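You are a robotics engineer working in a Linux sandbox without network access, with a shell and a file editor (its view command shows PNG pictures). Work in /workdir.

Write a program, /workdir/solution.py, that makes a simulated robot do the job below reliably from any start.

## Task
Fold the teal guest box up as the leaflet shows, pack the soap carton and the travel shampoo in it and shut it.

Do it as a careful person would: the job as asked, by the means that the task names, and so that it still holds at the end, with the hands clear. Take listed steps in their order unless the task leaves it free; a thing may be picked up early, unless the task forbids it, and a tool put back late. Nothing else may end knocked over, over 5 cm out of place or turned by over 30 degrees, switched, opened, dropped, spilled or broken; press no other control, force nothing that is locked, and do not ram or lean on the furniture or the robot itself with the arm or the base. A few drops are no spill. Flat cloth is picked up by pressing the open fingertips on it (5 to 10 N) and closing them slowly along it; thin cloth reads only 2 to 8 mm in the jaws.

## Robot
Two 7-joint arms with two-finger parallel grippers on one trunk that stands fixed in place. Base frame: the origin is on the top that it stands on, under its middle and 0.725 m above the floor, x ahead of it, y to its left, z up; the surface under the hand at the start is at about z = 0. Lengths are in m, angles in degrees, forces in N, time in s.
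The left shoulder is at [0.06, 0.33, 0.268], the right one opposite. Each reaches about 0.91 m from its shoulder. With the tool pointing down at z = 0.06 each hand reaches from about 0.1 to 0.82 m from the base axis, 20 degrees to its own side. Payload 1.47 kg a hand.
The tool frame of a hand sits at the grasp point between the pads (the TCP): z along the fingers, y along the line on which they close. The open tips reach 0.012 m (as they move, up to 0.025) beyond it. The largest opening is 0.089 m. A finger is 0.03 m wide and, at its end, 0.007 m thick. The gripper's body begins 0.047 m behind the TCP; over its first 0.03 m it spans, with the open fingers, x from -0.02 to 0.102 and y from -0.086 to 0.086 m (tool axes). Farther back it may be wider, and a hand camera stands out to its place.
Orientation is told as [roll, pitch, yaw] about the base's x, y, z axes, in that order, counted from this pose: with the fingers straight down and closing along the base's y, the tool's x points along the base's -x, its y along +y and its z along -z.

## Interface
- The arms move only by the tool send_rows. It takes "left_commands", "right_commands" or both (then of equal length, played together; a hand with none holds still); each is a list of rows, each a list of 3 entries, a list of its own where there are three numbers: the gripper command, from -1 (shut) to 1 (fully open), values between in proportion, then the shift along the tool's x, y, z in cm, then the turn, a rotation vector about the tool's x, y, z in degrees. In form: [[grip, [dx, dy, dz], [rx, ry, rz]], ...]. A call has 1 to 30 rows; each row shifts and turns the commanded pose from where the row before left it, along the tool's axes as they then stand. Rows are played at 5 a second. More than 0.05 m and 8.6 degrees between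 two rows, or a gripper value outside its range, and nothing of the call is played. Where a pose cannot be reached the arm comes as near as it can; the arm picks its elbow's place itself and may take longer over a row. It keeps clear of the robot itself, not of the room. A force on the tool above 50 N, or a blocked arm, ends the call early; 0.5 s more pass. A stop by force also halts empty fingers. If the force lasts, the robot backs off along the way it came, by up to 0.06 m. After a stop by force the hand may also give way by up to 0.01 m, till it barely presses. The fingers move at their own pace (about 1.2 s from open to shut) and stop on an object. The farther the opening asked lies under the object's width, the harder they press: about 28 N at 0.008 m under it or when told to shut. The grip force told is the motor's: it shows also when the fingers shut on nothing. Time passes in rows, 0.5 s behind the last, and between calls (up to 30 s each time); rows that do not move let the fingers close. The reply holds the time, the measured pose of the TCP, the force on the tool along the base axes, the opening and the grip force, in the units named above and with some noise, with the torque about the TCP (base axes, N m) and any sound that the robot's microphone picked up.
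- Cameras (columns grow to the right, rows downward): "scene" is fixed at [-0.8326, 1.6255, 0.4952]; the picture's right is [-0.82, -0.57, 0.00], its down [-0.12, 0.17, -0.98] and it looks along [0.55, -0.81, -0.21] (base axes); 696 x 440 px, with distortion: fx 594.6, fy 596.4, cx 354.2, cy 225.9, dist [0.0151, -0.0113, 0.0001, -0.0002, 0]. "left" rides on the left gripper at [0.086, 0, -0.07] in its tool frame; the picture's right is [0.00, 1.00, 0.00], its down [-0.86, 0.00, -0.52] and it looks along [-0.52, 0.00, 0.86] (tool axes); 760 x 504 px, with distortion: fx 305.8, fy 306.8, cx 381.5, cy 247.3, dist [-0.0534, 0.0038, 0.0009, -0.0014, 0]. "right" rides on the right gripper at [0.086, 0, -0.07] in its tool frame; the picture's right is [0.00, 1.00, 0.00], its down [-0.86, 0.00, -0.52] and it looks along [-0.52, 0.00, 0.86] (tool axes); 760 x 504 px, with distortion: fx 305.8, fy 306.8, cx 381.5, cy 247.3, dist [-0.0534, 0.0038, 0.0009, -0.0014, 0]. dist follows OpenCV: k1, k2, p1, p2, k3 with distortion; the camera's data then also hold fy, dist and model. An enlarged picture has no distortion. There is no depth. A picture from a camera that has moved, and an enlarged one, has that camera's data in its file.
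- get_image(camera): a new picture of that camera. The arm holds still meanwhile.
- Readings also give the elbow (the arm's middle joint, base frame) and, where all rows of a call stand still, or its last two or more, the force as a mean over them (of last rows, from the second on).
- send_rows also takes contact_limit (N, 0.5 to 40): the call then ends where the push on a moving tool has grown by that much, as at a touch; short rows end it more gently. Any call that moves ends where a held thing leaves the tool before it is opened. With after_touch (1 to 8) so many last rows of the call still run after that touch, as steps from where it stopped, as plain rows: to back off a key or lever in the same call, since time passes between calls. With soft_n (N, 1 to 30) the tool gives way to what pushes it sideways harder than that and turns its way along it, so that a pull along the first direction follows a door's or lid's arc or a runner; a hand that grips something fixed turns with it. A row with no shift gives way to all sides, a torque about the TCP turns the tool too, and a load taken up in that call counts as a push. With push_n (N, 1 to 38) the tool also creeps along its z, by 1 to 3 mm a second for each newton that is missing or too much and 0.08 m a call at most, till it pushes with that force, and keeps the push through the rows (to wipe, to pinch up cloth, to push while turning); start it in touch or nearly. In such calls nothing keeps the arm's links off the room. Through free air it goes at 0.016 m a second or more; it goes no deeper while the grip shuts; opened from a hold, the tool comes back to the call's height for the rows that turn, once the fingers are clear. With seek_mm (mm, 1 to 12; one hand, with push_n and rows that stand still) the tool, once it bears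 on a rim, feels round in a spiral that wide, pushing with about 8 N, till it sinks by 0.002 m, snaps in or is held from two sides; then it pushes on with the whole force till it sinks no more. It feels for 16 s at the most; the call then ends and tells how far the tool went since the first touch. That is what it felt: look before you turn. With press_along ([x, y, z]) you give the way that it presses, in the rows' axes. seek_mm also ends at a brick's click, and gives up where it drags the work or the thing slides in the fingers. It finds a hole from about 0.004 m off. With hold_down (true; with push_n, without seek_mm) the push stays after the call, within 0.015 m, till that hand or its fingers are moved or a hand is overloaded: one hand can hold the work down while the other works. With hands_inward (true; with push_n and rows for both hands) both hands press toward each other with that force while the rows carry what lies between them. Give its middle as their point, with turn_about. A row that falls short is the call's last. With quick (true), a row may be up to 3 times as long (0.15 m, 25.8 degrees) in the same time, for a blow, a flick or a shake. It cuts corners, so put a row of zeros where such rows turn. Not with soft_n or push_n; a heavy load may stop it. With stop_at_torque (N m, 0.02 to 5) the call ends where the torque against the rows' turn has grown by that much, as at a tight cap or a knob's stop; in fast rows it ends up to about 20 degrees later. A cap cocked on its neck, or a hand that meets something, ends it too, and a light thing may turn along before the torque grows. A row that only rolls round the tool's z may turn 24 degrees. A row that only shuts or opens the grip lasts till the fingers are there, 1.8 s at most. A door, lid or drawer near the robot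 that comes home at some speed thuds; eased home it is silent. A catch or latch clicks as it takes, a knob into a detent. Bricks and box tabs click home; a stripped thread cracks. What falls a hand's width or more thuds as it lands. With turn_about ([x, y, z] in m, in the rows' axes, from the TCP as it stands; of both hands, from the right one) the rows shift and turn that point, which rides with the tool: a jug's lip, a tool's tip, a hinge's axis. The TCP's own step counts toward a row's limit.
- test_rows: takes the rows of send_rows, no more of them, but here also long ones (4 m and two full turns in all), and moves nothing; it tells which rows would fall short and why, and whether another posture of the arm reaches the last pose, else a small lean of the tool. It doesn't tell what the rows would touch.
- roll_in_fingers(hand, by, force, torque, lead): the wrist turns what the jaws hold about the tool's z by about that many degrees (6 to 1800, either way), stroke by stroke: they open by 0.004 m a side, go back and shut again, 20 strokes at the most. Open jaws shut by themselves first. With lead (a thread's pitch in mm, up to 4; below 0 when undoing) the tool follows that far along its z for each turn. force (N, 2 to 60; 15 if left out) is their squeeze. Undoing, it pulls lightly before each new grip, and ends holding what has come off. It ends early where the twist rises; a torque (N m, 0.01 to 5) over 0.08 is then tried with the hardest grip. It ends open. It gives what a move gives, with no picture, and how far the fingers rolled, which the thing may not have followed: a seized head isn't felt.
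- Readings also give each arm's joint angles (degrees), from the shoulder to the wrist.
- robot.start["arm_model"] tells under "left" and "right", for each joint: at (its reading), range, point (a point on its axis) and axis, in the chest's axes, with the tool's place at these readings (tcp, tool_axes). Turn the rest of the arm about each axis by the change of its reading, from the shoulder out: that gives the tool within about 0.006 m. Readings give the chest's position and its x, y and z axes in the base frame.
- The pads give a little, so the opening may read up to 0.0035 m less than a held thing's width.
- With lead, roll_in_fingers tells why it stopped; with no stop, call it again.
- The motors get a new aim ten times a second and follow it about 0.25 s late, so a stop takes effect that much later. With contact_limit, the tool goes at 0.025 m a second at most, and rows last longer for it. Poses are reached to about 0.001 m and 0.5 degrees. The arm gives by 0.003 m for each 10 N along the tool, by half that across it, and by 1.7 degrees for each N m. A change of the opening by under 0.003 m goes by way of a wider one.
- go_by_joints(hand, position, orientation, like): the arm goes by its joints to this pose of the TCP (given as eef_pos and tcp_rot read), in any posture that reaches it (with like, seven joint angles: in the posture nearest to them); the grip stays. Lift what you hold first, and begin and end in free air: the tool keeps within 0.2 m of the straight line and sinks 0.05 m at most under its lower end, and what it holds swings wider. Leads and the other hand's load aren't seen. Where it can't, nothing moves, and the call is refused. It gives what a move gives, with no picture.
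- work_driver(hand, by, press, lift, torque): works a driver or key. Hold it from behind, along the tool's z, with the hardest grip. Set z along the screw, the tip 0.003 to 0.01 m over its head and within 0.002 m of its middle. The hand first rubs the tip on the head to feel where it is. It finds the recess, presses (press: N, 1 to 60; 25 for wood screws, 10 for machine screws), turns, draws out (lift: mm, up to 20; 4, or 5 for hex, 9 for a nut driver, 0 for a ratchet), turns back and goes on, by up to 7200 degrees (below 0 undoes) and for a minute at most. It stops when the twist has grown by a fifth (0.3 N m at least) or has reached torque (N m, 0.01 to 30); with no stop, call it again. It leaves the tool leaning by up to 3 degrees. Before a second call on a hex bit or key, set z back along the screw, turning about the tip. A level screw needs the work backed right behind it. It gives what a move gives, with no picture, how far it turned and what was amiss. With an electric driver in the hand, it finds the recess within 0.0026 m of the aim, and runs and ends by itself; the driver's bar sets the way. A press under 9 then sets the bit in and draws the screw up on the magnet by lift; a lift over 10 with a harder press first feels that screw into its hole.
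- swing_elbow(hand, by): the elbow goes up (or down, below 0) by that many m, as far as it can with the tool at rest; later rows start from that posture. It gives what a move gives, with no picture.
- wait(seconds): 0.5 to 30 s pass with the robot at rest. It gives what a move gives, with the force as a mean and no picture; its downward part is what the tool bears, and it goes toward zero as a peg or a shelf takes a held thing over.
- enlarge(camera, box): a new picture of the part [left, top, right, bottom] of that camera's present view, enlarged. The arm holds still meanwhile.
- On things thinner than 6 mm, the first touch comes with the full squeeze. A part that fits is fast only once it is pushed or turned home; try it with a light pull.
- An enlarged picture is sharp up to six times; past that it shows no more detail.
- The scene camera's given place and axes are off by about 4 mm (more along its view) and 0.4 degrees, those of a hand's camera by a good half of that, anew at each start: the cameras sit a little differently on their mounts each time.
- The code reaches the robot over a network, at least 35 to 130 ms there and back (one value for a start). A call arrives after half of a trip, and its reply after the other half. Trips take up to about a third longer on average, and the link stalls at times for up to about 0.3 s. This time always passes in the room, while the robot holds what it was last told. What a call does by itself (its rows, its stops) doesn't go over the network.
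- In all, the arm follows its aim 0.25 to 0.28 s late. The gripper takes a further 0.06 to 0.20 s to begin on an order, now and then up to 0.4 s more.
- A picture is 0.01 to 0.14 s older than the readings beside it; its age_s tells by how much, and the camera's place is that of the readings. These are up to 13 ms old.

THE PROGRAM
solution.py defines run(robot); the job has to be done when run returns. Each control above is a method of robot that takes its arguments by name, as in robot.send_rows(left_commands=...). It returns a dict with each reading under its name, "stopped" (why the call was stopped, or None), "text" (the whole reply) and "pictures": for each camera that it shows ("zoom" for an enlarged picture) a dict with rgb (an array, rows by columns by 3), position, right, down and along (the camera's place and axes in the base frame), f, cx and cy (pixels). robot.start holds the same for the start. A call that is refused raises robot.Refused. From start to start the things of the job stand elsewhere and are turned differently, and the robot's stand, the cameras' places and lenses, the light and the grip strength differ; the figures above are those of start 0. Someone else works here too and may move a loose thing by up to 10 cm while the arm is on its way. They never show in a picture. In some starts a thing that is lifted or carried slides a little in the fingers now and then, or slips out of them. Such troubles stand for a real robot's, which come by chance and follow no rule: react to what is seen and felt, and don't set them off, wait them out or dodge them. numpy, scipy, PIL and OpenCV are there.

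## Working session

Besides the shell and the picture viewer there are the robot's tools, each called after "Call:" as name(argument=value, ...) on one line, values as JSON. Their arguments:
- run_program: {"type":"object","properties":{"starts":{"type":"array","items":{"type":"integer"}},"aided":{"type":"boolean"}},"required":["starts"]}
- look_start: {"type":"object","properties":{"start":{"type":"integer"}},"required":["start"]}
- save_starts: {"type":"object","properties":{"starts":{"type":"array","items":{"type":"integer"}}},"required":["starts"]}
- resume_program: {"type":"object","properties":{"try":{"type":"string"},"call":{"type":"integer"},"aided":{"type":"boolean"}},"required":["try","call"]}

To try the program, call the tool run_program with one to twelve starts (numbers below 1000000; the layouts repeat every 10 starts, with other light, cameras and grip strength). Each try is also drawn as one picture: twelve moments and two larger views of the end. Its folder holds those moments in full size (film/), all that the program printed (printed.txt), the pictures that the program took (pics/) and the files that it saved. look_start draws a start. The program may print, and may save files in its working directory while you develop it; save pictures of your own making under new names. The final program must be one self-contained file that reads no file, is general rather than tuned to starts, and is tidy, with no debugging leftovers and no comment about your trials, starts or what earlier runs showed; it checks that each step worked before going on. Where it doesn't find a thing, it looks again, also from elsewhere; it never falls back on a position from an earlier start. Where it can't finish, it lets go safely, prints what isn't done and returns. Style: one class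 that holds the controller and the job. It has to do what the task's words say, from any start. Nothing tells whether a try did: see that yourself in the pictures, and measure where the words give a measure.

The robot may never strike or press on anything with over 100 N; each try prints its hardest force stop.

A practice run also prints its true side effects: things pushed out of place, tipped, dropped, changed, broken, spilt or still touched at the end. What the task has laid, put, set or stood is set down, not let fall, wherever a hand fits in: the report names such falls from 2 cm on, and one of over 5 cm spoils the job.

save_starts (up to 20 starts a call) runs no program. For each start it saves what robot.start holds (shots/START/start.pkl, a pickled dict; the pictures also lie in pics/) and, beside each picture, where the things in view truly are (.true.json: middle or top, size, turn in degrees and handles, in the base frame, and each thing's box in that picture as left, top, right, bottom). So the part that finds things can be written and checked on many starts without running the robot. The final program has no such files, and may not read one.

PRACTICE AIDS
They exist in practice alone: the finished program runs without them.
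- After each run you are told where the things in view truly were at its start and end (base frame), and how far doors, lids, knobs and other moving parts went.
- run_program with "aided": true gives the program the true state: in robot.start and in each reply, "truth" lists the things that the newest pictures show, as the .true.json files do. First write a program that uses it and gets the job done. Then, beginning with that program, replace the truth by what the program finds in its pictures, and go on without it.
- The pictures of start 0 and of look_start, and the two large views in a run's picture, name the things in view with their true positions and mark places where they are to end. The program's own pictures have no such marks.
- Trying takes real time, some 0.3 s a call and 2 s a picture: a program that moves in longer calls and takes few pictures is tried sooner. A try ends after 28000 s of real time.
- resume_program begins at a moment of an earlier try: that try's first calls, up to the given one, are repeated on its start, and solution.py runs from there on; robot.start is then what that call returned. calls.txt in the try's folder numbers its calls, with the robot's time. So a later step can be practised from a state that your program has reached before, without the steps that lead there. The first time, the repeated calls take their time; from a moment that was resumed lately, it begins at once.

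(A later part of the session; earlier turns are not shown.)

```bash
cd /workdir/dev; cat src/25_see.py src/30_look.py
```

```text
    # ------------------------------------------------------------------ reading pictures

    def view(self, hand):
        shot = self.robot.get_image(camera=hand)["pictures"][hand]
        lens = np.array([[shot["f"], 0, shot["cx"]], [0, shot["fy"], shot["cy"]], [0, 0, 1]])
        rgb = cv2.undistort(shot["rgb"], lens, np.array(shot["dist"])).astype(np.float32)
        some = rgb[::8, ::8].reshape(-1, 3)
        table = np.median(some[(some[:, 1] < 1.3 * some[:, 0]) & (some[:, 1] > 80)], axis=0)
        red, green, blue = cv2.split(cv2.GaussianBlur(rgb / table, (0, 0), 0.8))
        teal = (green - red) / (green + red + 0.05) * (blue < 1.45 * green + 0.02)
        shares = {"box": (teal - 0.08) / 0.14,
                  "soap": np.minimum((green - blue) / (green + blue + 0.1) - 0.045, 0.17 - 3 * teal) / 0.09,
                  "shampoo": np.minimum(-teal - 0.025, 2 * (blue - green) / (green + blue + 0.1) + 0.02) / 0.06}
        view = View(hand, np.array(shot["position"]), np.array([shot[axis] for axis in ("right", "down", "along")]),
                    lens, None, None, None)
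        dark = cv2.morphologyEx(np.uint8((green < 0.36) & (teal < 0.12)), cv2.MORPH_OPEN, np.ones((9, 9)))
        hidden = (cv2.dilate(dark, np.ones((5, 5))) | self.robot_in(view, dark.shape)) > 0
        colours = {name: np.where(hidden & (share < 0.5), 0, np.clip(2 * share - 1, -1, 1)).astype(np.float32)
                   for name, share in shares.items()}
        colours["box"][(shares["soap"] > 0.5) | (shares["shampoo"] > 0.5)] = 0
        colours["box"] = cv2.resize(colours["box"], None, fx=0.25, fy=0.25, interpolation=cv2.INTER_AREA)
        tint = cv2.GaussianBlur(green - red, (0, 0), 0.8)
        strongest = cv2.dilate(tint * (teal > 0.15), np.ones((9, 9)))
        slopes = np.dstack([cv2.Sobel(tint, -1, *order, scale=1 / 8) / np.maximum(strongest, 0.04) * (strongest > 0.02)
                            for order in ((1, 0), (0, 1))])
        return view._replace(hidden=hidden & (teal < 0.15), slopes=slopes, colours=colours)

    def robot_in(self, view, shape):
        """A mask of where the robot's own pale parts stand in a view."""
        mask, other = np.zeros(shape, np.uint8), self.measured(OTHER[view.hand])
        mask[int(0.9 * shape[0]):] = 1
        parts = [(other.tip - other.axes[:, 2] * back, 0.05) for back in np.arange(0.11, 0.35, 0.03)]
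        parts += [(other.tip + other.axes @ [x, 0, -0.11], 0.033) for x in (-0.04, 0.06, 0.09)]
        feet = [(self.shoulder(hand) * [1, 1, 0], 0.065) for hand in HANDS] + [(X * 0.005, 0.055)]
        parts += [(foot + Z * z, radius if z < 0.02 else 0.05) for foot, radius in feet for z in np.arange(0, 0.2, 0.03)]
        ring = np.array([(cosd(a), sind(a), 0) for a in range(0, 360, 30)])
        for middle, radius in parts:
            outline = middle + radius * (ring if middle[2] < 0.02 else ring @ tool(Y + 0.01 * Z, middle - view.place).T)
            pixels, depths = self.project(view, outline)
            if depths.min() > 0.01:
                cv2.fillPoly(mask, [pixels.astype(np.int32)], 1)
        return mask

    def mounted(self, view):
        """The camera's place and axes, with what is known of how it sits on its mount."""
        mount = self.mounts[view.hand]
        return view.place + mount[:3] @ view.axes, cv2.Rodrigues(mount[3:])[0].T @ view.axes

    def project(self, view, points):
        """The pixels and the depths of points."""
        place, axes = self.mounted(view)
        seen = (points - place) @ (view.lens @ axes).T
        return seen[:, :2] / np.maximum(seen[:, 2:], 0.005), seen[:, 2]

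    def rays(self, view, pixels):
        return np.c_[pixels, np.ones(len(pixels))] @ np.linalg.inv(view.lens).T @ self.mounted(view)[1]

    def agreement(self, views, name, parts):
        """How much of a thing's colour its parts cover, less what else they cover. Parts are (outline, coloured)."""
        total, breaks = 0.0, np.cumsum([len(outline) for outline, _ in parts])
        for view in views:
            colour = view.colours[name]
            scale = colour.shape[1] / view.hidden.shape[1]
            pixels = (self.project(view, np.vstack([outline for outline, _ in parts]))[0] + 0.5) * scale - 0.5
            left, top = np.clip(pixels.min(axis=0), 0, colour.shape[::-1]).astype(int)
            right, bottom = np.clip(pixels.max(axis=0) + 2, 0, colour.shape[::-1]).astype(int)
            if right <= left or bottom <= top:
                continue
            mask, corners = np.zeros((bottom - top, right - left), np.uint8), np.int32(16 * (pixels - [left, top]))
            shapes = [(corners[end - len(outline):end], outline, coloured) for end, (outline, coloured) in zip(breaks, parts)]
            if name != "box":
                shapes.sort(key=lambda shape: -np.linalg.norm(shape[1].mean(axis=0) - view.place))
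            for shape, _, coloured in shapes:
                cv2.fillPoly(mask, [shape if name == "box" else cv2.convexHull(shape)], coloured, shift=4)
            total += float(np.sum(mask * colour[top:bottom, left:right]))
        return total

    @staticmethod
    def climb(merit, starts, steps, keep=1):
        """The best place near the `keep` best of the starts, and its merit."""
        found = []
        for start in sorted(starts, key=merit)[-keep:]:
            options = {"initial_simplex": np.vstack([start, start + np.diag(steps)]), "maxfev": 70}
            found.append(minimize(lambda place: -merit(place), start, method="Nelder-Mead", options=options))
        best = min(found, key=lambda result: result.fun)
        return best.x, -best.fun

    # ------------------------------------------------------------------ finding the box

    def panel_frames(self, folds):
        """Each panel's turn and shift (mm) in the box's own axes."""
        placed = self.placements(folds)
        return (np.array([placed[name][part] for name in NAMES]) for part in (0, 1))

    def traced(self, folds):
        """The points of all panels' outlines, in metres along the box's own axes."""
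        frames, origins = self.panel_frames(folds)
        points = (np.einsum("nij,nj->ni", frames[EDGES.panel], EDGES.point) + origins[EDGES.panel]) / 1000
        return [points[EDGES.outline == number] for number in range(len(NAMES))]

    def cover(self, views, outlines, place):
        """The agreement of the box with the views when it stands at `place`: x, y and yaw."""
        frame, centre = turn(Z, place[2]), np.r_[place[:2], 0.0]
        return self.agreement(views, "box", [(outline @ frame.T + centre, 1) for outline in outlines])

    def place(self):
        return np.r_[self.centre[:2], heading(self.axes[:, 0])]

    def search_box(self, views, starts, keep):
        """Takes the best place near the starts, if it is clearly better than the expected one."""
        outlines = self.traced(self.folds)
        place, merit = self.climb(lambda place: self.cover(views, outlines, place), starts, [0.012, 0.012, 5], keep)
        if self.centre is None or merit > self.cover(views, outlines, self.place()) + 100:
            self.set_frame(place, place[2])

    def search_folds(self, views, before):
        """Takes the state, on the way from the folds `before` to the expected ones, that the views show."""
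        shares = np.linspace(-0.1, 1.2, 27)
        states = [{name: before[name] + share * (self.folds[name] - before[name]) for name in NAMES} for share in shares]
        merits = [self.cover(views, self.traced(folds), self.place()) for folds in states]
        self.folds = states[np.argmax(merits - 60 * np.sqrt(abs(shares - 1)))]

    def first_hits(self, eye, rays, frames, origins):
        """The depth at which each ray meets the box, and the panel that it meets."""
        depths, panels = np.full(len(rays), np.inf), np.full(len(rays), -1)
        for number, (frame, origin) in enumerate(zip(frames, origins)):
            start, along = 1000 * (eye - origin) @ frame, 1000 * rays @ frame
            depth = (CARD / 2 - start[2]) / (along[:, 2] + 1e-9)
            hit = (depth > 0) & (depth < depths) & (panel_at(start + depth[:, None] * along) == number)
            depths[hit], panels[hit] = depth[hit], number
        return depths, panels

    def visible_edges(self, view, frames, origins):
        """Where teal should end in a view: points, their panels, the ways across, and which are on the outline.

        It ends at the outline of a face and, where a brown cut edge lies before more card, at that edge's far side.
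        """
        eye, own = self.mounted(view)[0], frames[EDGES.panel]
        outs, faces = np.einsum("nij,nj->ni", own, EDGES.out), own[:, :, 2]
        points = np.einsum("nij,nj->ni", own, EDGES.point) / 1000 + origins[EDGES.panel]
        points += outs * np.select([EDGES.cut, points[:, 2] < 0.003], [0.0, -0.0008], 0.0005)[:, None]
        sight = (eye - points) / np.linalg.norm(eye - points, axis=1)[:, None]
        facing, cut_shows = np.sum(faces * sight, axis=1), EDGES.cut & (np.sum(outs * sight, axis=1) > 0.4)
        faces = faces * np.sign(facing)[:, None] * CARD / 2000
        pixels, depths = self.project(view, points)
        across = (self.project(view, points + np.cross(faces, outs))[0] - pixels)[:, ::-1] * [1, -1]
        outward = np.where(cut_shows[:, None], -faces, 0.001 * outs)
        across *= np.sign(np.sum(across * (self.project(view, points + outward)[0] - pixels), axis=1))[:, None]
        across /= np.linalg.norm(across, axis=1)[:, None] + 1e-9
        near, far = (self.project(view, points + side * faces)[0] for side in (1, -1))
        before, inside = self.first_hits(eye, self.rays(view, near - 3 * across), frames, origins)
        behind = self.first_hits(eye, self.rays(view, far + 3 * across), frames, origins)[0]
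        outermost = np.isinf(behind)
        on_card = cut_shows & ~outermost & (behind > depths + 0.004) & (before > depths - 0.004)
        at_face = (inside == EDGES.panel) & (abs(facing) > 0.15) & (outermost | on_card)
        apart = pixels[at_face, None] - pixels[cut_shows]
        at_face[at_face] = ~np.any((abs(np.sum(apart * across[cut_shows], axis=2)) < 3 + 0.6 / depths[cut_shows])
                                   & (np.linalg.norm(apart, axis=2) < 4 + 1.3 / depths[cut_shows])
                                   & (depths[at_face, None] > depths[cut_shows] + 0.008), axis=1)
        return (np.r_[(points + faces)[at_face], (points - faces)[on_card]], np.r_[EDGES.panel[at_face], EDGES.panel[on_card]],
                np.r_[across[at_face], -across[on_card]], np.r_[outermost[at_face], outermost[on_card]])

    @staticmethod
    def end_of_teal(view, pixels, across, reach):
        """How far from each pixel, along `across` and within `reach`, the teal falls off; NaN if it does not."""
        steps = np.arange(-reach - 1, reach + 2)
        lines = np.float32(pixels[:, None] + steps[:, None] * across[:, None])
        slopes = cv2.remap(view.slopes, lines, None, cv2.INTER_LINEAR)
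        covered = cv2.remap(np.uint8(view.hidden), np.float32(lines + 3 * across[:, None]), None, cv2.INTER_NEAREST)
        falls = -np.einsum("nsi,ni->ns", slopes, across)
        aslant = abs(np.einsum("nsi,ni->ns", slopes, across[:, ::-1] * [1, -1]))
        before, peak, after = falls[:, :-2], falls[:, 1:-1], falls[:, 2:]
        merit = (peak - aslant[:, 1:-1]) * ((peak >= before) & (peak > after) & (covered[:, 1:-1] == 0))
        best = np.arange(len(pixels)), np.argmax(merit * (1 - 0.5 * abs(steps[1:-1]) / reach), axis=1)
        offsets = steps[1:-1][best[1]] + ((after - before) / (4 * peak - 2 * before - 2 * after + 1e-9))[best]
        return np.where(merit[best] > 0.08, offsets, np.nan)

    def match_edges(self, view, reach):
        """For points on the box's edges: how many pixels off the view has them, and how they move with the box's
        place, its folds and the camera's mount. Also their depths, and which of them lie on the box's outline."""
        frames, origins = self.panel_frames(self.folds)
        frames, origins = self.axes @ frames, self.centre + origins @ self.axes.T / 1000
        points, panels, across, outermost = self.visible_edges(view, frames, origins)
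        pixels, depths = self.project(view, points)
        used = np.flatnonzero((depths > 0.03) & np.all((pixels > 4) & (pixels + 5 < view.hidden.shape[::-1]), axis=1))
        used = used[~view.hidden[tuple(np.int32(pixels + 3 * across)[used].T[::-1])]]
        points, panels, across, outermost, pixels, depths = (
            values[used] for values in (points, panels, across, outermost, pixels, depths))
        offsets = self.end_of_teal(view, pixels, across, reach) if len(used) else np.zeros(0)
        eye, axes = self.mounted(view)
        lens_axes = view.lens @ axes
        pull = (across @ lens_axes[:2] - np.outer(np.sum(across * pixels, axis=1), lens_axes[2])) / depths[:, None]
        pivots = np.einsum("nij,nj->ni", frames, [panel.crease for panel in BLANK.values()]) / 1000 + origins
        hinges = np.einsum("nij,nj->ni", frames, np.cross([panel.out for panel in BLANK.values()], Z))
        by_fold = np.einsum("nki,ni->nk", np.cross(hinges, points[:, None] - pivots), pull) * HANGS_ON[panels]
        changes = np.c_[pull[:, :2], np.radians(np.cross(points - self.centre, pull)[:, 2]), np.radians(by_fold),
                        -pull @ axes.T, -np.cross(points - eye, pull) @ axes.T]
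        return offsets, changes, depths, outermost

    def follow_box(self, views, before):
        """Brings the box's place and folds up to date; `before` are its folds before the last step."""
        expected = self.folds
        for _ in range(1 + (before != expected)):
            self.search_box(views, [self.place()], 1)
            if before != expected:
                self.folds = expected
                self.search_folds(views, before)
        doubt = [0.003, 0.003, 1.5] + [self.doubt(name) for name in NAMES]
        mounts, found = self.mounts, self.fit_box(views, np.array(doubt), NUIS)
        self.mounts = mounts
        return found

    def doubt(self, name):
        """How far a fold may be from its expected angle."""
        if name == "floor" or kind(name) in ("outer", "rim", "inner") and name[1] in self.locked:
            return 0.01
        return 1.0 if self.lies_flat(name) else 1.5 if self.locked and name in ("front", "back") else 4.0

    def fit_box(self, views, doubt, mount_doubt):
        """Moves the box's place and folds, within their `doubt`, onto the edges in the views.

        Returns the share of its outline that is found there, and the number of points found.
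        """
        def state():
            return np.r_[self.place(), [self.folds[name] for name in NAMES], self.mounts["left"], self.mounts["right"]]

        expected, spread = state(), np.r_[doubt, mount_doubt * np.tile(MOUNT_DOUBT, 2)]
        for reach in (14, 14, 9, 6, 4, 4):
            off = expected - state()
            off[2] = wrap(off[2])
            matrix, vector, found = np.diag(spread ** -2.0), off * spread ** -2.0, []
            for view in views:
                offsets, changes, depths, outermost = self.match_edges(view, reach)
                mount = np.zeros((len(offsets), 12))
                mount[:, 6 * HANDS.index(view.hand):][:, :6] = changes[:, -6:]
                changes, noise = np.c_[changes[:, :-6], mount], 0.5 + 0.12 / depths
                weights = np.nan_to_num(0.25 / (noise ** 2 + (offsets * 3 / reach) ** 2))
                matrix += (changes.T * weights) @ changes
                vector += changes.T @ (weights * np.nan_to_num(offsets))
                found += list((abs(offsets) < 2.5 * noise)[outermost])
            new = state() + spread * np.linalg.solve(matrix * np.outer(spread, spread), vector * spread)
            self.set_frame(new, new[2])
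            self.folds = dict(zip(NAMES, new[3:-12].tolist()))
            self.mounts = dict(zip(HANDS, new[-12:].reshape(2, 6)))
        return sum(found) / max(len(found), 1), sum(found)

    # ------------------------------------------------------------------ looking

    def check_box(self, hand):
        """Looks at the box just before touching it, and gives the step up if it has been moved."""
        before = [self.at(u, v) for u in (-150, 150) for v in (-100, 100)]
        self.look(hand)
        after = [self.at(u, v) for u in (-150, 150) for v in (-100, 100)]
        if np.linalg.norm(np.subtract(after, before), axis=1).max() > 0.015:
            raise Failed("the box is not where it was")

    def check_item(self, hand, name):
        centre, yaw = self.items[name]
        self.look(hand)
        turned = wrap(2 * (self.items[name][1] - yaw)) / 2
        self.items[name] = self.items[name][0], yaw + turned
        if np.linalg.norm(self.items[name][0] - centre) > 0.025 or abs(turned) > 15:
            raise Failed(f"the {name} is not where it was")

    def overview(self, hand):
        pose = Pose(np.array([0.31, self.centre[1], 0.25]), tool(X), OPEN)
        self.make_room(hand, pose.tip)
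        self.travel(hand, pose, 0.25)
        self.look(hand)

    def survey(self):
        for place, camera in (((0.3, 0.16, 0.24), lambda side: X), ((0.29, 0.14, 0.21), lambda side: side * Y)):
            for hand in sorted(HANDS, key=lambda hand: SIDE[hand] * self.aim[hand].tip[1]):
                pose = Pose(np.array(place) * [1, SIDE[hand], 1], tool(camera(SIDE[hand])), OPEN)
                self.travel(hand, pose, self.aim[hand].tip[2])
            for hand in HANDS:
                self.look(hand)
        for hand in HANDS:
            if self.room[hand] > 0.6:
                self.travel(hand, Pose(np.array([0.29, SIDE[hand] * 0.48, 0.26]), tool(X), OPEN), 0.26)
                self.look(hand)
```

```bash
cd /workdir/dev; cat src/40_flat.py
```

```text
    # ------------------------------------------------------------------ creasing the flat blank

    def drag(self, shift):
        """One stroke with open fingertips pressed on the blank, which follows them only part of the way."""
        spots, plans = self.flat_spots(), []
        for share in (1.0, 0.7, 0.4):
            stroke = share * unit(shift) * min(np.linalg.norm(shift) / DRAG_FOLLOWS, 0.17)
            for hand in HANDS:
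                axes = tool(SIDE[hand] * Y + X)
                stays_on = np.all([self.on_flat_card(spots + slip * stroke + across * axes[:, 1])
                                   for slip in (0, 1 - DRAG_FOLLOWS) for across in (-0.04, 0.04)], axis=0)
                ease = np.minimum(self.ease(hand, spots), self.ease(hand, spots + stroke))
                off_middle = np.linalg.norm(spots - self.at(0, 50), axis=1)
                merit = np.minimum(ease, 0.01) + 0.02 * share - 0.03 * off_middle + stays_on
                plans.append((merit.max(), hand, Pose(spots[merit.argmax()] + Z * 0.01, axes, OPEN), stroke))
        _, hand, start, stroke = max(plans, key=lambda plan: plan[0])
        self.make_room(hand, start.tip, start.tip + stroke)
        self.travel(hand, lifted(start, 0.09), 0.08, then=[start, start._replace(tip=start.tip + stroke)])
        self.check_box(hand)
        self.move(hand, start)
        self.touch_down(hand)
        self.move(hand, self.shifted(hand, -Z * 0.005), self.shifted(hand, stroke - Z * 0.005), speed=0.025)
        self.centre = self.centre + DRAG_FOLLOWS * stroke
        self.rise(hand, 0.1)
        self.look(hand)

    def crease(self, name):
        """A point under the crease of a flap that lies on the table, the way out, and the flap's length."""
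        panel = BLANK[name]
        out = self.axes @ panel.out
        beside_notch = (-20 if out[1] > 0 else 20) * (name == "front")
        return (self.at(panel.crease[0] + beside_notch, panel.crease[1]), out,
                np.max((panel.outline - panel.crease) @ panel.out) / 1000)

    def levering_spots(self, name):
        """The hand that levers a flap up, where it starts, and the spots in line where the other may hold."""
        crease, out, length = self.crease(name)
        hand = "left" if out[1] > 0 else "right"
        behind = [0.205] if kind(name) == "inner" else [0.15, 0.11, 0.07]
        return hand, crease + out * (length + FINGER / 2 + 0.006), crease - np.outer(behind, out)

    def first_handle(self):
        """The flap that is easiest to raise as a handle, and the shift of the blank that this needs, if any."""
        steps = np.arange(-0.4, 0.401, 0.01)
        shifts = np.array([(x, y, 0.0) for x in steps for y in steps])
        lengths, plans = np.linalg.norm(shifts, axis=1), []
        front = self.centre[0] + (self.corners() @ self.axes.T)[:, 0].max()
        for name in ("front", ("back ear", 1), ("back ear", -1)):
            if name == "front" and abs(wrap(heading(self.axes[:, 0]) - 90)) > 75:
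                continue
            hand, start, held = self.levering_spots(name)
            ease = np.minimum.reduce([self.ease(hand, start + shifts), self.ease(hand, self.crease(name)[0] + shifts),
                                      self.ease(OTHER[hand], held[-1] + shifts),
                                      max(FRONT_LIMIT, front) - front - shifts[:, 0] + 0.01])
            merit = np.minimum(ease, 0.02) - 0.06 * lengths + 0.02 * (name == "front")
            near_enough = ease[lengths.argmin()] > min(ease[merit.argmax()] - 0.015, -0.003)
            plans.append((merit.max(), name, None if near_enough else shifts[merit.argmax()]))
        return max(plans, key=lambda plan: plan[0])[1:]

    def holding_spot(self, name):
        hand, _, held = self.levering_spots(name)
        held = held[self.on_flat_card(held)]
        return held[np.minimum(self.ease(OTHER[hand], held), 0.0).argmax()]

    def pin_for(self, name):
        holder, spot = OTHER[self.levering_spots(name)[0]], self.holding_spot(name)
        if self.holder != holder or np.linalg.norm(self.aim[holder].tip - spot) > 0.01:
            self.hold_down(holder, spot, tool(X if kind(name) == "inner" else SIDE[holder] * Y))

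    def pusher_poses(self, name, places):
        """The pushing hand with its fingertips' inner edge at each (reach from the crease, height)."""
        crease, out, _ = self.crease(name)
        hand, start, _ = self.levering_spots(name)
        along = np.cross(Z, out)
        away = along * np.sign(np.dot(along, start - self.shoulder(hand)))
        upright = turn(np.cross(Z, away), np.clip(-400 * self.ease(hand, start), 0, 12)) @ tool(out)
        holder, poses = np.dot(crease - self.holding_spot(name), out), []
        for reach, height in places:
            most = 28 if reach >= 0 else min(28, max(0, heading([-reach, height]) - 4))
            axes = turn(along, np.clip((0.13 - holder - reach - FINGER / 2) / 0.0017, 0, most)) @ upright
            poses.append(Pose(crease + out * reach + Z * height + axes[:, 0] * FINGER / 2, axes, 0.0))
        return poses

    def pushing_path(self, name, angle):
        """Where the pusher starts, and its way under a lifted flap and over with it to `angle`."""
        length = self.crease(name)[2]
        radius, half = length - 0.02, CARD / 2000
        angles = np.linspace(90, angle, 2 + int((angle - 90) / 10))
        poses = self.pusher_poses(name, [(length + 0.006, 0.006), (length * cosd(35), 0.012),
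                                         (length * cosd(62), length * sind(62) - 0.009)]
                                  + [(radius * cosd(a) + half * sind(a), radius * sind(a) + half * (1 - cosd(a)))
                                     for a in angles])
        if name == "front":
            aside = SIDE[self.levering_spots(name)[0]] * 0.098 * self.axes[:, 0]
            poses[4:] = [pose._replace(tip=pose.tip + aside) for pose in poses[4:]]
        return poses[0], poses[1:]

    def lever(self, hand, name):
        """Presses the fingertips against a flat flap's cut edge and swings it up by friction."""
        _, out, length = self.crease(name)
        self.touch_down(hand, floor=-0.002)
        if self.press_against(hand, -out, 0.022):
            radius = length - PRELOAD
            arc = self.pusher_poses(name, [(radius * cosd(a), radius * sind(a)) for a in np.r_[0:20:1.5, 20:65:3]])
            offset = self.aim[hand].tip - arc[0].tip
            self.play({hand: [pose._replace(tip=pose.tip + offset) for pose in arc[1:]]})
            self.move(hand, *self.pusher_poses(name, [(length * 0.8, length), (length + 0.01, length * 0.7)]), speed=0.1)
        self.rise(hand, 0.03)

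    def fold_flap(self, name, angle):
        """Shut fingers lift a flap off the table, get under it and push it over; the other hand holds the blank."""
        hand, start, _ = self.levering_spots(name)
        length = self.crease(name)[2]
        outside, over = self.pushing_path(name, angle)
        self.make_room(hand, start)
        self.travel(hand, lifted(outside, 0.07), 0.07, then=[outside, *over])
        self.check_box(hand)
        outside, over = self.pushing_path(name, angle)
        self.pin_for(name)
        self.move(hand, outside)
        if self.folds[name] < 12:
            self.lever(hand, name)
            self.move(hand, outside, speed=0.1)
        if not self.move(hand, *over, over[-1], over[-1], speed=0.05):
            self.peek('pushed', OTHER[hand])  #dbg
            self.move(hand, *over[-2:1:-1], speed=0.08)
        self.move(hand, *self.pusher_poses(name, [(length * 0.8, length * 0.8)]), lifted(outside, 0.07), speed=0.12)
        self.true_up(hand)
        self.folds[name] = springs_back_to(angle)
        self.look(hand)

    def crease_till_it_stays(self, name, fold):
        """Creases a flap with `fold(name, angle)`, a little farther each time, till it rests high enough."""
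        angle, least, most = CREASES[kind(name)]

        def once():
            nonlocal angle
            fold(name, angle)
            if least - 20 < self.folds[name] < least:
                angle = min(angle + (least + 4 - self.folds[name]) / 0.6, 178)

        self.repeat(once, lambda: self.folds[name] >= least, f"the {kind(name)} flap does not stay up", tries=5)

    def pinch(self, hand, pose, then=(), gap=0.05):
        """Comes down along the fingers over a standing flap and shuts on it."""
        above = Pose(pose.tip - pose.axes[:, 2] * 0.06, pose.axes, gap)
        self.travel(hand, above, max(0.08, above.tip[2]), then=[pose, *then])
        self.check_box(hand)
        self.move(hand, pose._replace(gap=gap), speed=0.1)
        self.grip_card(hand)

    def grip_card(self, hand):
        self.set_gap(hand, 0.0)
        if self.width(hand) < 0.0008:
            raise Failed("the fingers missed the card")
        if self.force(hand)[2] > 3:
            self.move(hand, self.shifted(hand, min(self.force(hand)[2] * 0.0003, 0.005) * Z))

    def let_go(self, hand, gap=0.035, flap=None):
        """Opens and draws back. An upright `flap` is first led back towards its resting angle."""
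        if flap:
            self.move(hand, self.swung(self.aim[hand], flap, self.resting_lean(flap)), spin=25)
        self.set_gap(hand, gap)
        self.move(hand, self.shifted(hand, -self.aim[hand].axes[:, 2] * 0.06), speed=0.12)

    def resting_lean(self, name):
        return np.clip(self.folds[name] - 90, -25, 0)

    def carried_poses(self, grasp, centre, yaw):
        """The hand's poses that slide the blank to a new place, keeping it behind the table's front."""
        corners, swing = self.corners(), wrap(yaw - heading(self.axes[:, 0]))
        tip, axes = self.axes.T @ (grasp.tip - self.centre), self.axes.T @ grasp.axes
        options = []
        for by in (swing, swing - 360 * np.sign(swing)):
            end = centre + turn(Z, yaw) @ tip
            poses = []
            for share in np.linspace(0, 1, 3 + int(abs(by) / 10))[1:]:
                frame = turn(Z, yaw - by * (1 - share))
                middle = (1 - share) * self.at(0, 70) + share * (centre + turn(Z, yaw) @ Y * 0.07)
                place = middle + frame @ (tip - Y * 0.07)
                place[0] -= max(0.0, place[0] + ((corners - tip) @ frame.T)[:, 0].max() - FRONT_LIMIT) * (share < 1)
                poses.append(Pose(place + Z * 0.001, frame @ axes, 0.0))
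            options.append(poses[:-1] + [poses[-1]._replace(tip=end + Z * 0.001)])
        return options

    def handle_grasps(self, name):
        if name == "front":
            places, along = [self.at(u, -HALF_V, 29) for u in (-55, 0, 55)], self.axes[:, 0]
        else:
            places, along = [self.at(name[1] * 88.5, 85, 25)], self.axes[:, 1]
        return [(hand, Pose(place, tool(camera), 0.0)) for hand in HANDS for place in places for camera in (along, -along)]

    def carry(self, name, x):
        """Takes a raised flap in the fingers and slides the blank by it to `x`, the lid towards the robot."""
        centre, plans = np.array([x, self.work_y, 0.0]), []
        for hand in HANDS:
            self.rise(hand, 0.08)
        for hand, grasp in self.handle_grasps(name):
            for poses in self.carried_poses(grasp, centre, 90):
                poses = [self.swung(grasp, name, self.resting_lean(name)), grasp] + poses
                merit = self.ease(hand, [pose.tip for pose in poses]).min()
                if merit > -0.05 and len(poses) < 26:
                    merit = min(merit, -self.best_posture(hand, poses)[0])
                else:
                    merit -= 1
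                plans.append((min(merit, 0.01) - 0.0003 * len(poses), hand, poses))
        merit, hand, poses = max(plans, key=lambda plan: plan[0])
        self.log('   <carry', hand, merit, len(poses))  #dbg
        self.make_room(hand, *[pose.tip for pose in poses])
        self.pinch(hand, poses[0], poses[1:], gap=0.06)
        raised = self.aim[hand].tip[2] - poses[0].tip[2]
        self.move(hand, *[lifted(pose, raised) for pose in poses[1:]], lifted(poses[-1], raised - 0.001), speed=0.08, spin=25)
        self.set_frame(centre, 90)
        self.let_go(hand, 0.05, name if name == "front" else None)
        self.look(hand)

    def stands_at(self, x, within=0.012):
        return (np.linalg.norm(self.centre[:2] - [x, self.work_y]) < within
                and abs(wrap(heading(self.axes[:, 0]) - 90)) < 300 * within)

    def raise_a_handle(self):
        """One step towards a creased front wall: drag the blank, raise a flap, or turn the blank by one."""
        for ear in (("back ear", 1), ("back ear", -1)):
            if self.folds[ear] > 40 and self.folds["front"] < 12 and not self.stands_at(FLAT_WORK, 0.025):
                return self.carry(ear, FLAT_WORK)
        name, shift = self.first_handle()
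        if shift is not None and not self.stands_at(FLAT_WORK, 0.025):
            return self.drag(shift)
        if name == "front" or self.stands_at(FLAT_WORK, 0.025):
            return self.crease_till_it_stays("front", self.fold_flap)
        self.fold_flap(name, 108)

    def crease_front_wall(self):
        self.repeat(self.raise_a_handle, lambda: self.folds["front"] >= CREASES["front"][1],
                    "the front wall could not be raised", tries=12)

    def bring_to(self, x):
        self.repeat(lambda: self.carry("front", x), lambda: self.stands_at(x), "the blank could not be slid into place")

    def front_grasp(self, side):
        return Pose(self.at(side * 60, -HALF_V, 29), tool(side * self.axes[:, 0]), 0.0)

    def sweep_front_ear(self, name, angle):
        """One hand holds the front wall upright while the other creases its ear right round against it."""
        side, poses = name[1], []
        hand, holder = HANDS[side < 0], HANDS[side > 0]
        upright, lean = self.front_grasp(-side), self.resting_lean("front")
        self.make_room(holder, upright.tip)
        self.pinch(holder, self.swung(upright, "front", lean), [upright])
        self.move(holder, self.swung(self.aim[holder], "front", -lean), spin=25)
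        for reached in np.linspace(min(self.folds[name], 70) - 15, angle, 16):
            along, normal = np.array([cosd(reached), sind(reached)]), np.array([sind(reached), -cosd(reached)])
            u, v = np.array([88.5, -HALF_V]) + 27 * along + stand_off(normal) * normal
            poses.append(Pose(self.at(side * u, v, 20), tool(side * self.axes[:, 0]), 0.0))
        back = [pose for pose in poses[-2::-1] if np.dot(pose.tip - self.at(side * 112, 0), side * self.axes[:, 0]) < 0]
        back.append(Pose(self.at(side * 128, -38, 20), poses[0].axes, 0.0))
        self.travel(hand, poses[0], 0.08, then=poses + back)
        self.move(hand, *poses[1:], speed=0.06)
        self.peek('swept', hand)  #dbg
        self.move(hand, *back, speed=0.06)
        self.rise(hand, 0.08)
        self.folds[name] = springs_back_to(angle)
        if self.folds["front ear", -side] > 60:
            self.move(holder, self.shifted(holder, X * (BOX_WORK - self.centre[0])), speed=0.06)
            self.centre[0] = BOX_WORK
        self.let_go(holder, 0.04, "front")
        self.look(holder)

    def crease_front_ears(self):
        self.bring_to(FRONT_WORK)
        for side in (1, -1):
            self.crease_till_it_stays(("front ear", side), self.sweep_front_ear)

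    def inner_grasp(self, side, reach, outer, height, tilt=0.0, gap=0.0):
        """A pose along a standing inner wall, `height` above the point `reach` up the outer wall at the angle `outer`."""
        axes = turn(self.axes[:, 1], -side * tilt) @ tool(-self.axes[:, 1])
        foot = self.at(side * (HALF_U + reach * cosd(outer)), 0, CARD / 2 + reach * sind(outer))
        return Pose(foot - axes[:, 2] * height / 1000, axes, gap)

    def crease_rim(self, side):
        """Raises a side flap, clamps its inner wall and the narrow rim together, and bends them down at the rim."""
        hand, top, loose = HANDS[side < 0], 89, 0.008
        taking = [(72, 0, 14, 0, OPEN), (63, 0, 14, 0, 0.04), (63, 0, 14)]
        raising = [(62.7, outer, np.interp(outer, [5, 60], [14, 10.5])) for outer in np.linspace(5, top, 12)]
        clamping = [(62.7, top, 10.5, 0, loose)] * 2 + [(WALL, top, -4, 0, loose)] * 2 + [(WALL, top, -4)] * 4
        bending = [(WALL, top + (5 - top) * share, 5.5 * share - 4, 15 * share) for share in np.linspace(0, 1, 13)]
        leaving = [(WALL, 14, 1.5, 7), (WALL, 24, 1.5)] + [(WALL, 24, 1.5, 0, 0.05)] * 2 + [(WALL, 24, 80, 0, 0.05)]
        taking, raising, clamping, bending, leaving = ([self.inner_grasp(side, *station) for station in stations]
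                                                       for stations in (taking, raising, clamping, bending, leaving))
        self.pin_for(("inner", side))
        self.travel(hand, taking[0], 0.09, then=raising + bending)
        self.move(hand, *taking[1:], speed=0.05)
        self.grip_card(hand)
        self.move(hand, *raising, speed=0.04)
        self.peek('raised', hand)  #dbg
        if self.move(hand, *clamping, speed=0.03) or self.width(hand) > 0.005:
            self.set_gap(hand, 0.04)
            raise Failed("the fingers caught on the rim")
        self.peek('clamped', hand)  #dbg
        self.move(hand, *bending[1:], bending[-1], speed=0.03, spin=20)
        self.peek('bent', hand)  #dbg
        self.move(hand, *leaving, speed=0.06)
        self.folds.update({("outer", side): 25.0, ("rim", side): 48.0, ("inner", side): 17.0})
        self.look(hand)

    def side_angle(self, side):
        """The inner wall's angle to the table."""
        return sum(self.folds[part, side] for part in ("outer", "rim", "inner"))

    def crease_side_flaps(self):
        for side in (1, -1):
            for flap in ("back ear", "inner"):
                self.bring_to(BOX_WORK)
                self.crease_till_it_stays((flap, side), self.fold_flap)
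            self.repeat(lambda: self.crease_rim(side), lambda: self.folds["outer", side] > 19 and self.side_angle(side) > 79,
                        "a side wall's rim could not be creased")
```

```bash
cd /workdir/dev; cat src/50_walls.py src/60_items.py src/70_lid.py src/80_job.py
```

```text
    # ------------------------------------------------------------------ setting up the walls

    def ear_grasp(self, side, wall, lean, camera):
        """A pinch on a back ear with the back wall at the angle `wall` and the hand leaning forward."""
        tip = self.on_panel(("back ear", side), [side * 114.5, 85.3, CARD / 2], folds={"back": wall, ("back ear", side): 90}).tip
        return Pose(tip, turn(self.axes[:, 0], lean) @ tool(camera * self.axes[:, 1]), 0.0)

    def raise_back(self, side):
        """Swings the back wall up by its ears, hand over hand. The hand opposite `side` keeps hold."""
        first, second = HANDS[side < 0], HANDS[side > 0]
        start = np.clip(self.folds["back"], 0, 40)
        lower = [self.ear_grasp(side, wall, wall - 5, 1) for wall in np.linspace(start, 45, 10)]
        upper = [self.ear_grasp(-side, wall, wall - 63, -1) for wall in np.linspace(45, 90, 10)]
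        self.make_room(first, self.at(0, 0))
        self.pinch(first, lower[0], lower, gap=0.035)
        self.move(first, *lower[1:], spin=20)
        self.folds.update(back=45.0, lid=-50.0)
        self.pinch(second, upper[0], upper, gap=0.035)
        self.let_go(first)
        self.rise(first, 0.12)
        self.move(second, *upper[1:], spin=20)
        self.folds.update(back=89.0, lid=-40.0)

    def straddle(self, side, outer, lean, gap):
        """A pose over a side wall, given the outer fingertip's place (u, z) and the lean outward."""
        half = 500 * gap
        tip = self.at(side * (outer[0] - half * cosd(lean)), 0, outer[1] + half * sind(lean))
        return Pose(tip, turn(self.axes[:, 1], side * lean) @ tool(-self.axes[:, 1]), gap)

    def side_grasp(self, side, gap):
        """Low over a finished side wall."""
        return self.straddle(side, (HALF_U - 2.35, 12), 0, 0.0)._replace(gap=gap)

    def roll_side(self, side):
        """One finger raises the outer wall; the other rolls the inner wall over and strokes it down into its slots."""
        hand, lean, raising = HANDS[side < 0], 52, []
        for angle in np.linspace(self.folds["outer", side] - 3, 89, 14):
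            slope, below = max(angle, 90 - lean), np.interp(angle, [25, 60], [6, 10])
            u = HALF_U + WALL * cosd(angle) - below * cosd(slope) + 1.2
            z = WALL * sind(angle) - below * sind(slope)
            raising.append(self.straddle(side, (u, max(z, 8)), lean, OPEN))
        beside = raising[0]._replace(tip=raising[0].tip + side * self.axes[:, 0] * 0.016)
        closing = [self.straddle(side, (92.5, z), tilt, gap) for z, tilt, gap in (
            (49, 46, 0.048), (49, 22, 0.044), (43, 0, 0.039), (32, 0, 0.026), (22, 0, 0.02), (12, 0, 0.02))
            for _ in range(3)]
        self.travel(hand, beside, beside.tip[2] + 0.08, then=raising + closing)
        self.peek('beside', hand)  #dbg
        self.move(hand, *raising, *closing[:3], speed=0.04, spin=20)
        self.peek('outer up', hand)  #dbg
        if self.move(hand, *closing[3:], speed=0.03, spin=20, contact_limit=25):
            return self.let_go(hand, 0.06)
        loose, tight = self.side_grasp(side, 0.012), self.side_grasp(side, 0.0055)
        self.move(hand, *[loose] * 3, *[tight] * 4, speed=0.03)
        self.centre = self.centre + self.axes[:, 0] * (self.axes[:, 0] @ (self.measured(hand).tip - tight.tip))
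        self.peek('shut', hand)  #dbg
        self.move(hand, *[loose] * 2, *[lifted(loose, 0.01)] * 2, *[lifted(tight, 0.01)] * 3, speed=0.03)
        self.move(hand, lifted(tight, -0.002), speed=0.012)
        self.peek('pulled', hand)  #dbg
        self.folds.update({("outer", side): 90.0, ("rim", side): 90.0, ("inner", side): 90.0})
        self.let_go(hand, 0.03)

    def press_rim(self, side):
        """Open fingers press a side wall's tabs home; they stay there and hold the box."""
        hand = HANDS[side < 0]
        above = Pose(self.at(side * 88, 0, 68), tool(side * self.axes[:, 0]), 0.06)
        self.travel(hand, above, 0.08)
        self.move(hand, *[lifted(above, -0.015)] * 3, speed=0.015)
        self.peek('pressed', hand)  #dbg

    def lock_side(self, side):
        hand = HANDS[side < 0]
        for _ in range(2):
            clicks = self.clicks
            self.roll_side(side)
            self.look(hand)
            if self.side_angle(side) > 255:
                self.press_rim(side)
                if self.clicks > clicks:
                    return self.locked.append(side)
        raise Failed("the tabs of a side wall did not click home")

    def lock_walls(self):
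        if self.locked:
            self.press_rim(self.locked[0])
        else:
            self.raise_back(self.roomy_side)
            self.lock_side(self.roomy_side)
            self.let_go(HANDS[self.roomy_side > 0])
        self.lock_side(-self.locked[0])
        self.play({hand: self.line(self.aim[hand], [self.shifted(hand, Z * 0.05)]) for hand in HANDS})
        self.look(HANDS[self.roomy_side < 0])

    def set_up_walls(self):
        self.repeat(self.lock_walls, lambda: len(self.locked) == 2, "the side walls do not lock")
    # ------------------------------------------------------------------ soap and shampoo

    def item_grasp(self, name, camera, lean):
        """A grasp across an item's width with the camera over one end, the hand leaning towards an end."""
        centre, yaw = self.items[name]
        along = turn(Z, yaw) @ X
        tip = centre + along * 0.02 * np.sign(lean) * (abs(lean) >= 30)
        height = 0.011 if lean == 0 else 0.003 + FINGER / 2 * abs(sind(lean))
        return Pose(np.r_[tip[:2], height], turn(np.cross(Z, along), lean) @ tool(camera * along), ITEMS[name][1] + 0.026)

    def easiest_grasp(self, name):
        """The hand, and the camera's end and the lean as `item_grasp` takes them."""
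        ways = [(hand, camera, lean) for hand in HANDS for camera in (1, -1) for lean in (0, 15, -15, 30, -30, 42, -42, 52, -52)]
        across = {hand: np.linalg.norm((self.items[name][0] - self.shoulder(hand))[:2]) for hand in HANDS}
        plans = []
        for way in sorted(ways, key=lambda way: abs(way[2]) + 100 * across[way[0]] + 100 * ((name, way) in self.no_good)):
            hand, grasp = way[0], self.item_grasp(name, *way[1:])
            poses = [drawn_back(grasp, 0.08), grasp]
            merit = min(0.7 - across[hand], *(self.body_clearance(pose) - 0.012 for pose in poses))
            if merit > -0.015:
                merit = min(merit, 0.004 - self.best_posture(hand, poses)[0])
            else:
                merit -= 1
            if merit > -0.03:
                self.make_room(hand, grasp.tip)
                merit -= 0.5 * (not all(self.reachable(hand, pose) for pose in poses))
            self.log('   <way', name, way, round(merit, 3))  #dbg
            plans.append((merit - 0.05 * ((name, way) in self.no_good), way))
            if plans[-1][0] > 0:
                break
        return max(plans)[1]

    def pick(self, name):
        """Lifts an item. Returns the hand, the grasp and its lean."""
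        hand, camera, lean = self.easiest_grasp(name)
        grasp = self.item_grasp(name, camera, lean)
        self.log('   <pick', name, hand, camera, lean)  #dbg
        self.make_room(hand, grasp.tip)
        try:
            self.travel(hand, drawn_back(grasp, 0.08), 0.1, then=[grasp])
        except Failed:
            self.no_good.append((name, (hand, camera, lean)))
            raise
        self.check_item(hand, name)
        grasp = self.item_grasp(name, camera, lean)
        self.move(hand, drawn_back(grasp, 0.045), grasp, speed=0.08)
        self.set_gap(hand, ITEMS[name][1] - 0.01)
        self.move(hand, lifted(drawn_back(self.aim[hand], 0.04), 0.01), speed=0.1)
        self.check_held(hand, name)
        return hand, grasp, lean

    def check_held(self, hand, name):
        if self.width(hand) < ITEMS[name][1] - 0.007:
            raise Failed(f"the {name} is not in the fingers")

    def set_down(self, name, hand, pose, height):
        """Carries the held item at `height` to where the hand's pose is `pose`, and lets go once it stands."""
        pose = pose._replace(gap=self.aim[hand].gap)
        self.make_room(hand, pose.tip)
        self.travel(hand, lifted(pose, height - pose.tip[2]), height, then=[pose])
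        self.check_held(hand, name)
        self.peek('held', hand)  #dbg
        self.touch_down(hand, floor=pose.tip[2] - 0.004, speed=0.025)
        if self.measured(hand).tip[2] > pose.tip[2] + 0.008:
            raise Failed(f"the {name} met something on its way down")
        self.set_gap(hand, ITEMS[name][1] + 0.006)
        self.items[name] = np.r_[pose.tip[:2], ITEMS[name][2] / 2], heading(pose.axes[:, 0])
        self.rise(hand, 0.1)
        self.look(hand)

    def put_aside(self, name, hand, grasp):
        """Sets the held item down beside the work place, where nothing else lies."""
        taken = [(corner, 0.07) for corner in self.centre + self.corners() @ self.axes.T]
        taken += [(spot, 0.09) for spot in self.flat_spots()]
        taken += [(self.items[other][0], 0.14) for other in ITEMS if other != name]
        plans = []
        for y in np.arange(0.345, max(0.35, self.room[hand] - 0.1), 0.06):
            for bearing in (90, -90, 50, -50):
                x = 0.06 + np.sqrt(max(0.23 ** 2 - (y - 0.33) ** 2, 0.0)) - 0.015 * cosd(bearing)
                place = np.array([x, SIDE[hand] * y, grasp.tip[2]])
                pose = Pose(place, turn(Z, bearing - heading(grasp.axes[:, 0])) @ grasp.axes, grasp.gap)
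                free = min(np.linalg.norm((place - spot)[:2]) - margin for spot, margin in taken)
                crowding = self.best_posture(hand, [lifted(pose, 0.05), pose, lifted(pose, 0.09)])[0]
                plans.append((min(free, 0.0) - max(crowding, 0.0) - 0.02 * y - 0.005 * cosd(bearing), pose))
        self.set_down(name, hand, max(plans, key=lambda plan: plan[0])[1], 0.06)

    def in_the_way(self, name):
        return abs(self.items[name][0][1]) < 0.33

    def clear_place(self):
        for name in ITEMS:
            self.repeat(lambda: self.put_aside(name, *self.pick(name)[:2]), lambda: not self.in_the_way(name),
                        f"the {name} could not be put aside")

    def packed(self, name):
        u, v, _ = 1000 * self.axes.T @ (self.items[name][0] - self.centre)
        return abs(u) < 60 and abs(v) < 30

    def pack_one(self, name):
        hand, grasp, lean = self.pick(name)
        if lean:
            return self.put_aside(name, hand, grasp)
        others = [self.axes[:, 0] @ (self.items[other][0] - self.centre) for other in ITEMS if self.packed(other)]
        side = -np.sign(others[0]) if others else SIDE[hand]
        place = self.at(side * (55 - 500 * ITEMS[name][1]), 1.5, CARD + 1000 * grasp.tip[2])
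        self.set_down(name, hand, Pose(place, tool(-self.axes[:, 1]), 0.0), 0.09)

    def pack(self):
        for name in ITEMS:
            self.repeat(lambda: self.pack_one(name), lambda: self.packed(name), f"the {name} could not be packed", tries=5)

    # ------------------------------------------------------------------ the lid

    def lid_lean(self):
        """How far the lid leans forward from upright."""
        return self.folds["back"] + self.folds["lid"] - 90

    def leaning(self, lean, tuck=0.0):
        return {"lid": 90 - self.folds["back"] + lean, "tuck": tuck}

    def tuck_grasp(self, side, lean=HELD, tuck=0.0):
        outward = 10 if self.room[HANDS[side < 0]] > 0.55 else 5
        axes = tool(side * X, -Y * cosd(outward) - side * X * sind(outward))
        return self.on_panel("tuck", [side * 57, 259, CARD / 2], axes, self.leaning(lean, tuck))

    def take_lid(self, side):
        """A finger behind the tuck flap's edge stands the lid up; then the hand pinches the flap."""
        hand, grasp, poses = HANDS[side < 0], self.tuck_grasp(side), []
        for lean in np.linspace(min(self.lid_lean(), -10) - 7, 0, 8):
            gap = np.interp(lean, [-25, 0], [OPEN, 0.03])
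            along = side * np.interp(lean, [-40, 0], [0 if self.room[hand] < 0.55 else 45, 45])
            edge = self.on_panel("tuck", [along, 284, 0], folds=self.leaning(lean)).tip
            poses.append(Pose(edge - self.axes[:, 1] * gap / 2 - Z * 0.023, tool(side * self.axes[:, 0]), gap))
        poses.append(grasp._replace(gap=0.02))
        self.make_room(hand, poses[0].tip, grasp.tip)
        self.travel(hand, poses[0], poses[0].tip[2] + 0.05, then=poses)
        self.move(hand, *poses[1:], speed=0.06)
        self.grip_card(hand)
        self.folds.update(self.leaning(HELD))

    def sweep_wing(self, name, angle):
        """Creases a wing of the held lid right round against it; past square the hand turns with it."""
        side, poses = name[1], []
        hand, hinge = HANDS[side < 0], self.on_panel("lid", [side * 82.5, 192, CARD / 2])
        outward, up, forward = (hinge.axes * [side, 1, 1]).T
        for reached in np.linspace(min(self.folds[name], 70) - 15, angle, 18):
            along = outward * cosd(reached) + forward * sind(reached)
            normal = outward * sind(reached) - forward * cosd(reached)
            away = np.interp(reached, [90, 140], [0, 10])
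            axes = tool(outward if reached < 90 else normal, -up * cosd(away) - forward * sind(away))
            poses.append(Pose(hinge.tip + (30 * along + stand_off(normal @ axes[:, :2]) * normal) / 1000, axes, 0.0))
        outside = Pose(hinge.tip + outward * 0.06 + forward * 0.03, poses[0].axes, 0.0)
        self.travel(hand, poses[0], 0.18, then=poses)
        self.move(hand, *poses[1:], speed=0.06, spin=30)
        self.peek('swept', hand)  #dbg
        back = [pose for pose in poses[-2::-1] if np.dot(pose.axes[:, 0], outward) < 0.999]
        self.move(hand, *back, outside, speed=0.06, spin=30)
        self.rise(hand, 0.18)
        self.folds[name] = springs_back_to(angle)
        self.look(hand)

    def crease_lid_flaps(self):
        side = self.roomy_side
        first, second = HANDS[side < 0], HANDS[side > 0]
        self.overview(first)
        self.take_lid(side)
        self.crease_till_it_stays(("wing", -side), self.sweep_wing)
        top = 103
        creasing = [self.tuck_grasp(-side, -5 - 43 * share, top * share) for share in np.linspace(0, 1, 12)]
        self.pinch(second, self.tuck_grasp(-side), creasing, gap=0.035)
        self.let_go(first)
        self.crease_till_it_stays(("wing", side), self.sweep_wing)
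        self.move(second, creasing[0], speed=0.06, spin=20)
        self.folds.update(self.leaning(-5))
        front = Pose(self.on_panel("front", [side * 58, -103, CARD / 2]).tip, tool(-side * self.axes[:, 0]), 0.0)
        centre, yaw = np.array([CLOSING[0], side * CLOSING[1], 0.0]), 90 + side * CLOSING[2]
        turning = self.carried_poses(front, centre, yaw)[0]
        self.pinch(first, front, turning, gap=0.03)
        self.move(second, *creasing[1:], creasing[-1], creasing[-1], speed=0.06, spin=20)
        self.peek('tuck', second); self.peek('tuck', first)  #dbg
        rest = springs_back_to(top)
        self.move(second, self.tuck_grasp(-side, -30, 75), self.tuck_grasp(-side, -12, rest), speed=0.06, spin=20)
        self.let_go(second, 0.05)
        self.folds.update(self.leaning(-11, rest))
        self.travel(second, Pose(np.array([0.3, -side * 0.22, 0.24]), tool(X), 0.08), 0.24)
        self.move(first, *turning, lifted(turning[-1], -0.001), speed=0.06, spin=25)
        self.set_frame(centre, yaw)
        self.let_go(first, 0.03)
        self.look(second)

    def lid_presser(self, lean):
        """One fingertip on the lid's back; once the lid is low, the other stands behind the box and backs it."""
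        along, back = np.interp(lean, [0, AJAR, 92], [95, 72, 80]), np.interp(lean, [-20, AJAR, 92], [15, 99.3 - AJAR, 8.5])
        axes = turn(self.axes[:, 0], -back) @ tool(self.axes[:, 0] * np.sign(self.axes[0, 0]))
        touch = self.on_panel("lid", [0, 116.3 + along, 0], folds=self.leaning(lean)).tip
        return Pose(touch + axes[:, 1] * np.sign(axes[:, 1] @ self.axes[:, 1]) * 0.04, axes, 0.08)

    def from_the_front(self, point):
        """Open fingers that lean away from the box's front, their near corners either side of `point`."""
        axes = turn(self.axes[:, 0], 28) @ tool(-self.axes[:, 1])
        return Pose(point + axes[:, 0] * FINGER / 2, axes, 0.06)

    def shut_lid(self):
        """One hand lowers the lid; the other keeps the box from sliding and then bends the tuck flap in."""
        pusher, presser = HANDS[self.roomy_side < 0], HANDS[self.roomy_side > 0]
        stop = self.from_the_front(self.on_panel("front", [0, -100, -2.5]).tip)
        aside = self.from_the_front(self.at(0, -105, 42))
        high = self.from_the_front(self.at(0, -105, 135))
        self.travel(pusher, high, 0.12, then=[aside, stop, aside])
        self.check_box(pusher)
        stop = self.from_the_front(self.on_panel("front", [0, -100, -2.5]).tip)
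        self.move(pusher, aside, stop, speed=0.08)
        lowering = [self.lid_presser(lean) for lean in np.linspace(self.lid_lean() - 14, AJAR, 14)]
        self.travel(presser, lowering[0], 0.23, then=lowering + [self.lid_presser(92)])
        self.move(presser, *lowering[1:], speed=0.06, spin=20)
        self.peek('ajar', presser)  #dbg
        self.move(pusher, aside, high, speed=0.08)
        self.folds.update(self.leaning(AJAR, self.folds["tuck"]))
        self.look(pusher)
        bending = [self.from_the_front(self.on_panel("tuck", [0, 274, 0], folds=self.leaning(AJAR, tuck)).tip)
                   for tuck in np.linspace(self.folds["tuck"] - 20, 108, 14)]
        self.move(pusher, *bending, speed=0.04)
        self.peek('bent', presser); self.peek('bent', pusher)  #dbg
        self.move(presser, *[self.lid_presser(lean) for lean in (62, 65, 68)], speed=0.03, spin=15)
        self.peek('entered', presser)  #dbg
        self.move(pusher, self.shifted(pusher, -self.axes[:, 1] * 0.05 + Z * 0.015), high, speed=0.06)
        self.peek('released', pusher)  #dbg
        self.move(presser, *[self.lid_presser(lean) for lean in (76, 82, 87, 93, 93)], speed=0.025, spin=15)
        self.peek('pressed', pusher)  #dbg
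        self.move(presser, self.shifted(presser, self.axes[:, 1] * 0.004 + Z * 0.02), speed=0.03)
        self.rise(presser, 0.16)
        self.folds.update(self.leaning(90, 90))
        self.look(pusher)
        self.look(presser)
    # ------------------------------------------------------------------ the job

    def repeat(self, action, done, trouble, tries=3):
        """Does `action` till `done()` holds, and stands back for a new look after each mishap."""
        for _ in range(tries):
            if done():
                return
            try:
                action()
            except Failed as mishap:
                print(f"Trying again: {mishap}.")
                self.recover()
        if not done():
            raise GiveUp(trouble)

    def recover(self):
        for hand in HANDS:
            self.resync(hand)
            if 0.0008 < self.width(hand) < 0.01:
                self.set_gap(hand, 0.035)
            self.rise(hand, 0.1)

    def steps(self):
        return [("find the box, the soap and the shampoo", self.survey),
                ("clear the work place", self.clear_place),
                ("crease the front wall", self.crease_front_wall),
                ("crease the front ears", self.crease_front_ears),
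                ("crease the back ears and the inner walls", self.crease_side_flaps),
                ("set up and lock the walls", self.set_up_walls),
                ("pack the soap and the shampoo", self.pack),
                ("crease the lid's flaps", self.crease_lid_flaps),
                ("shut the lid", self.shut_lid)]
```

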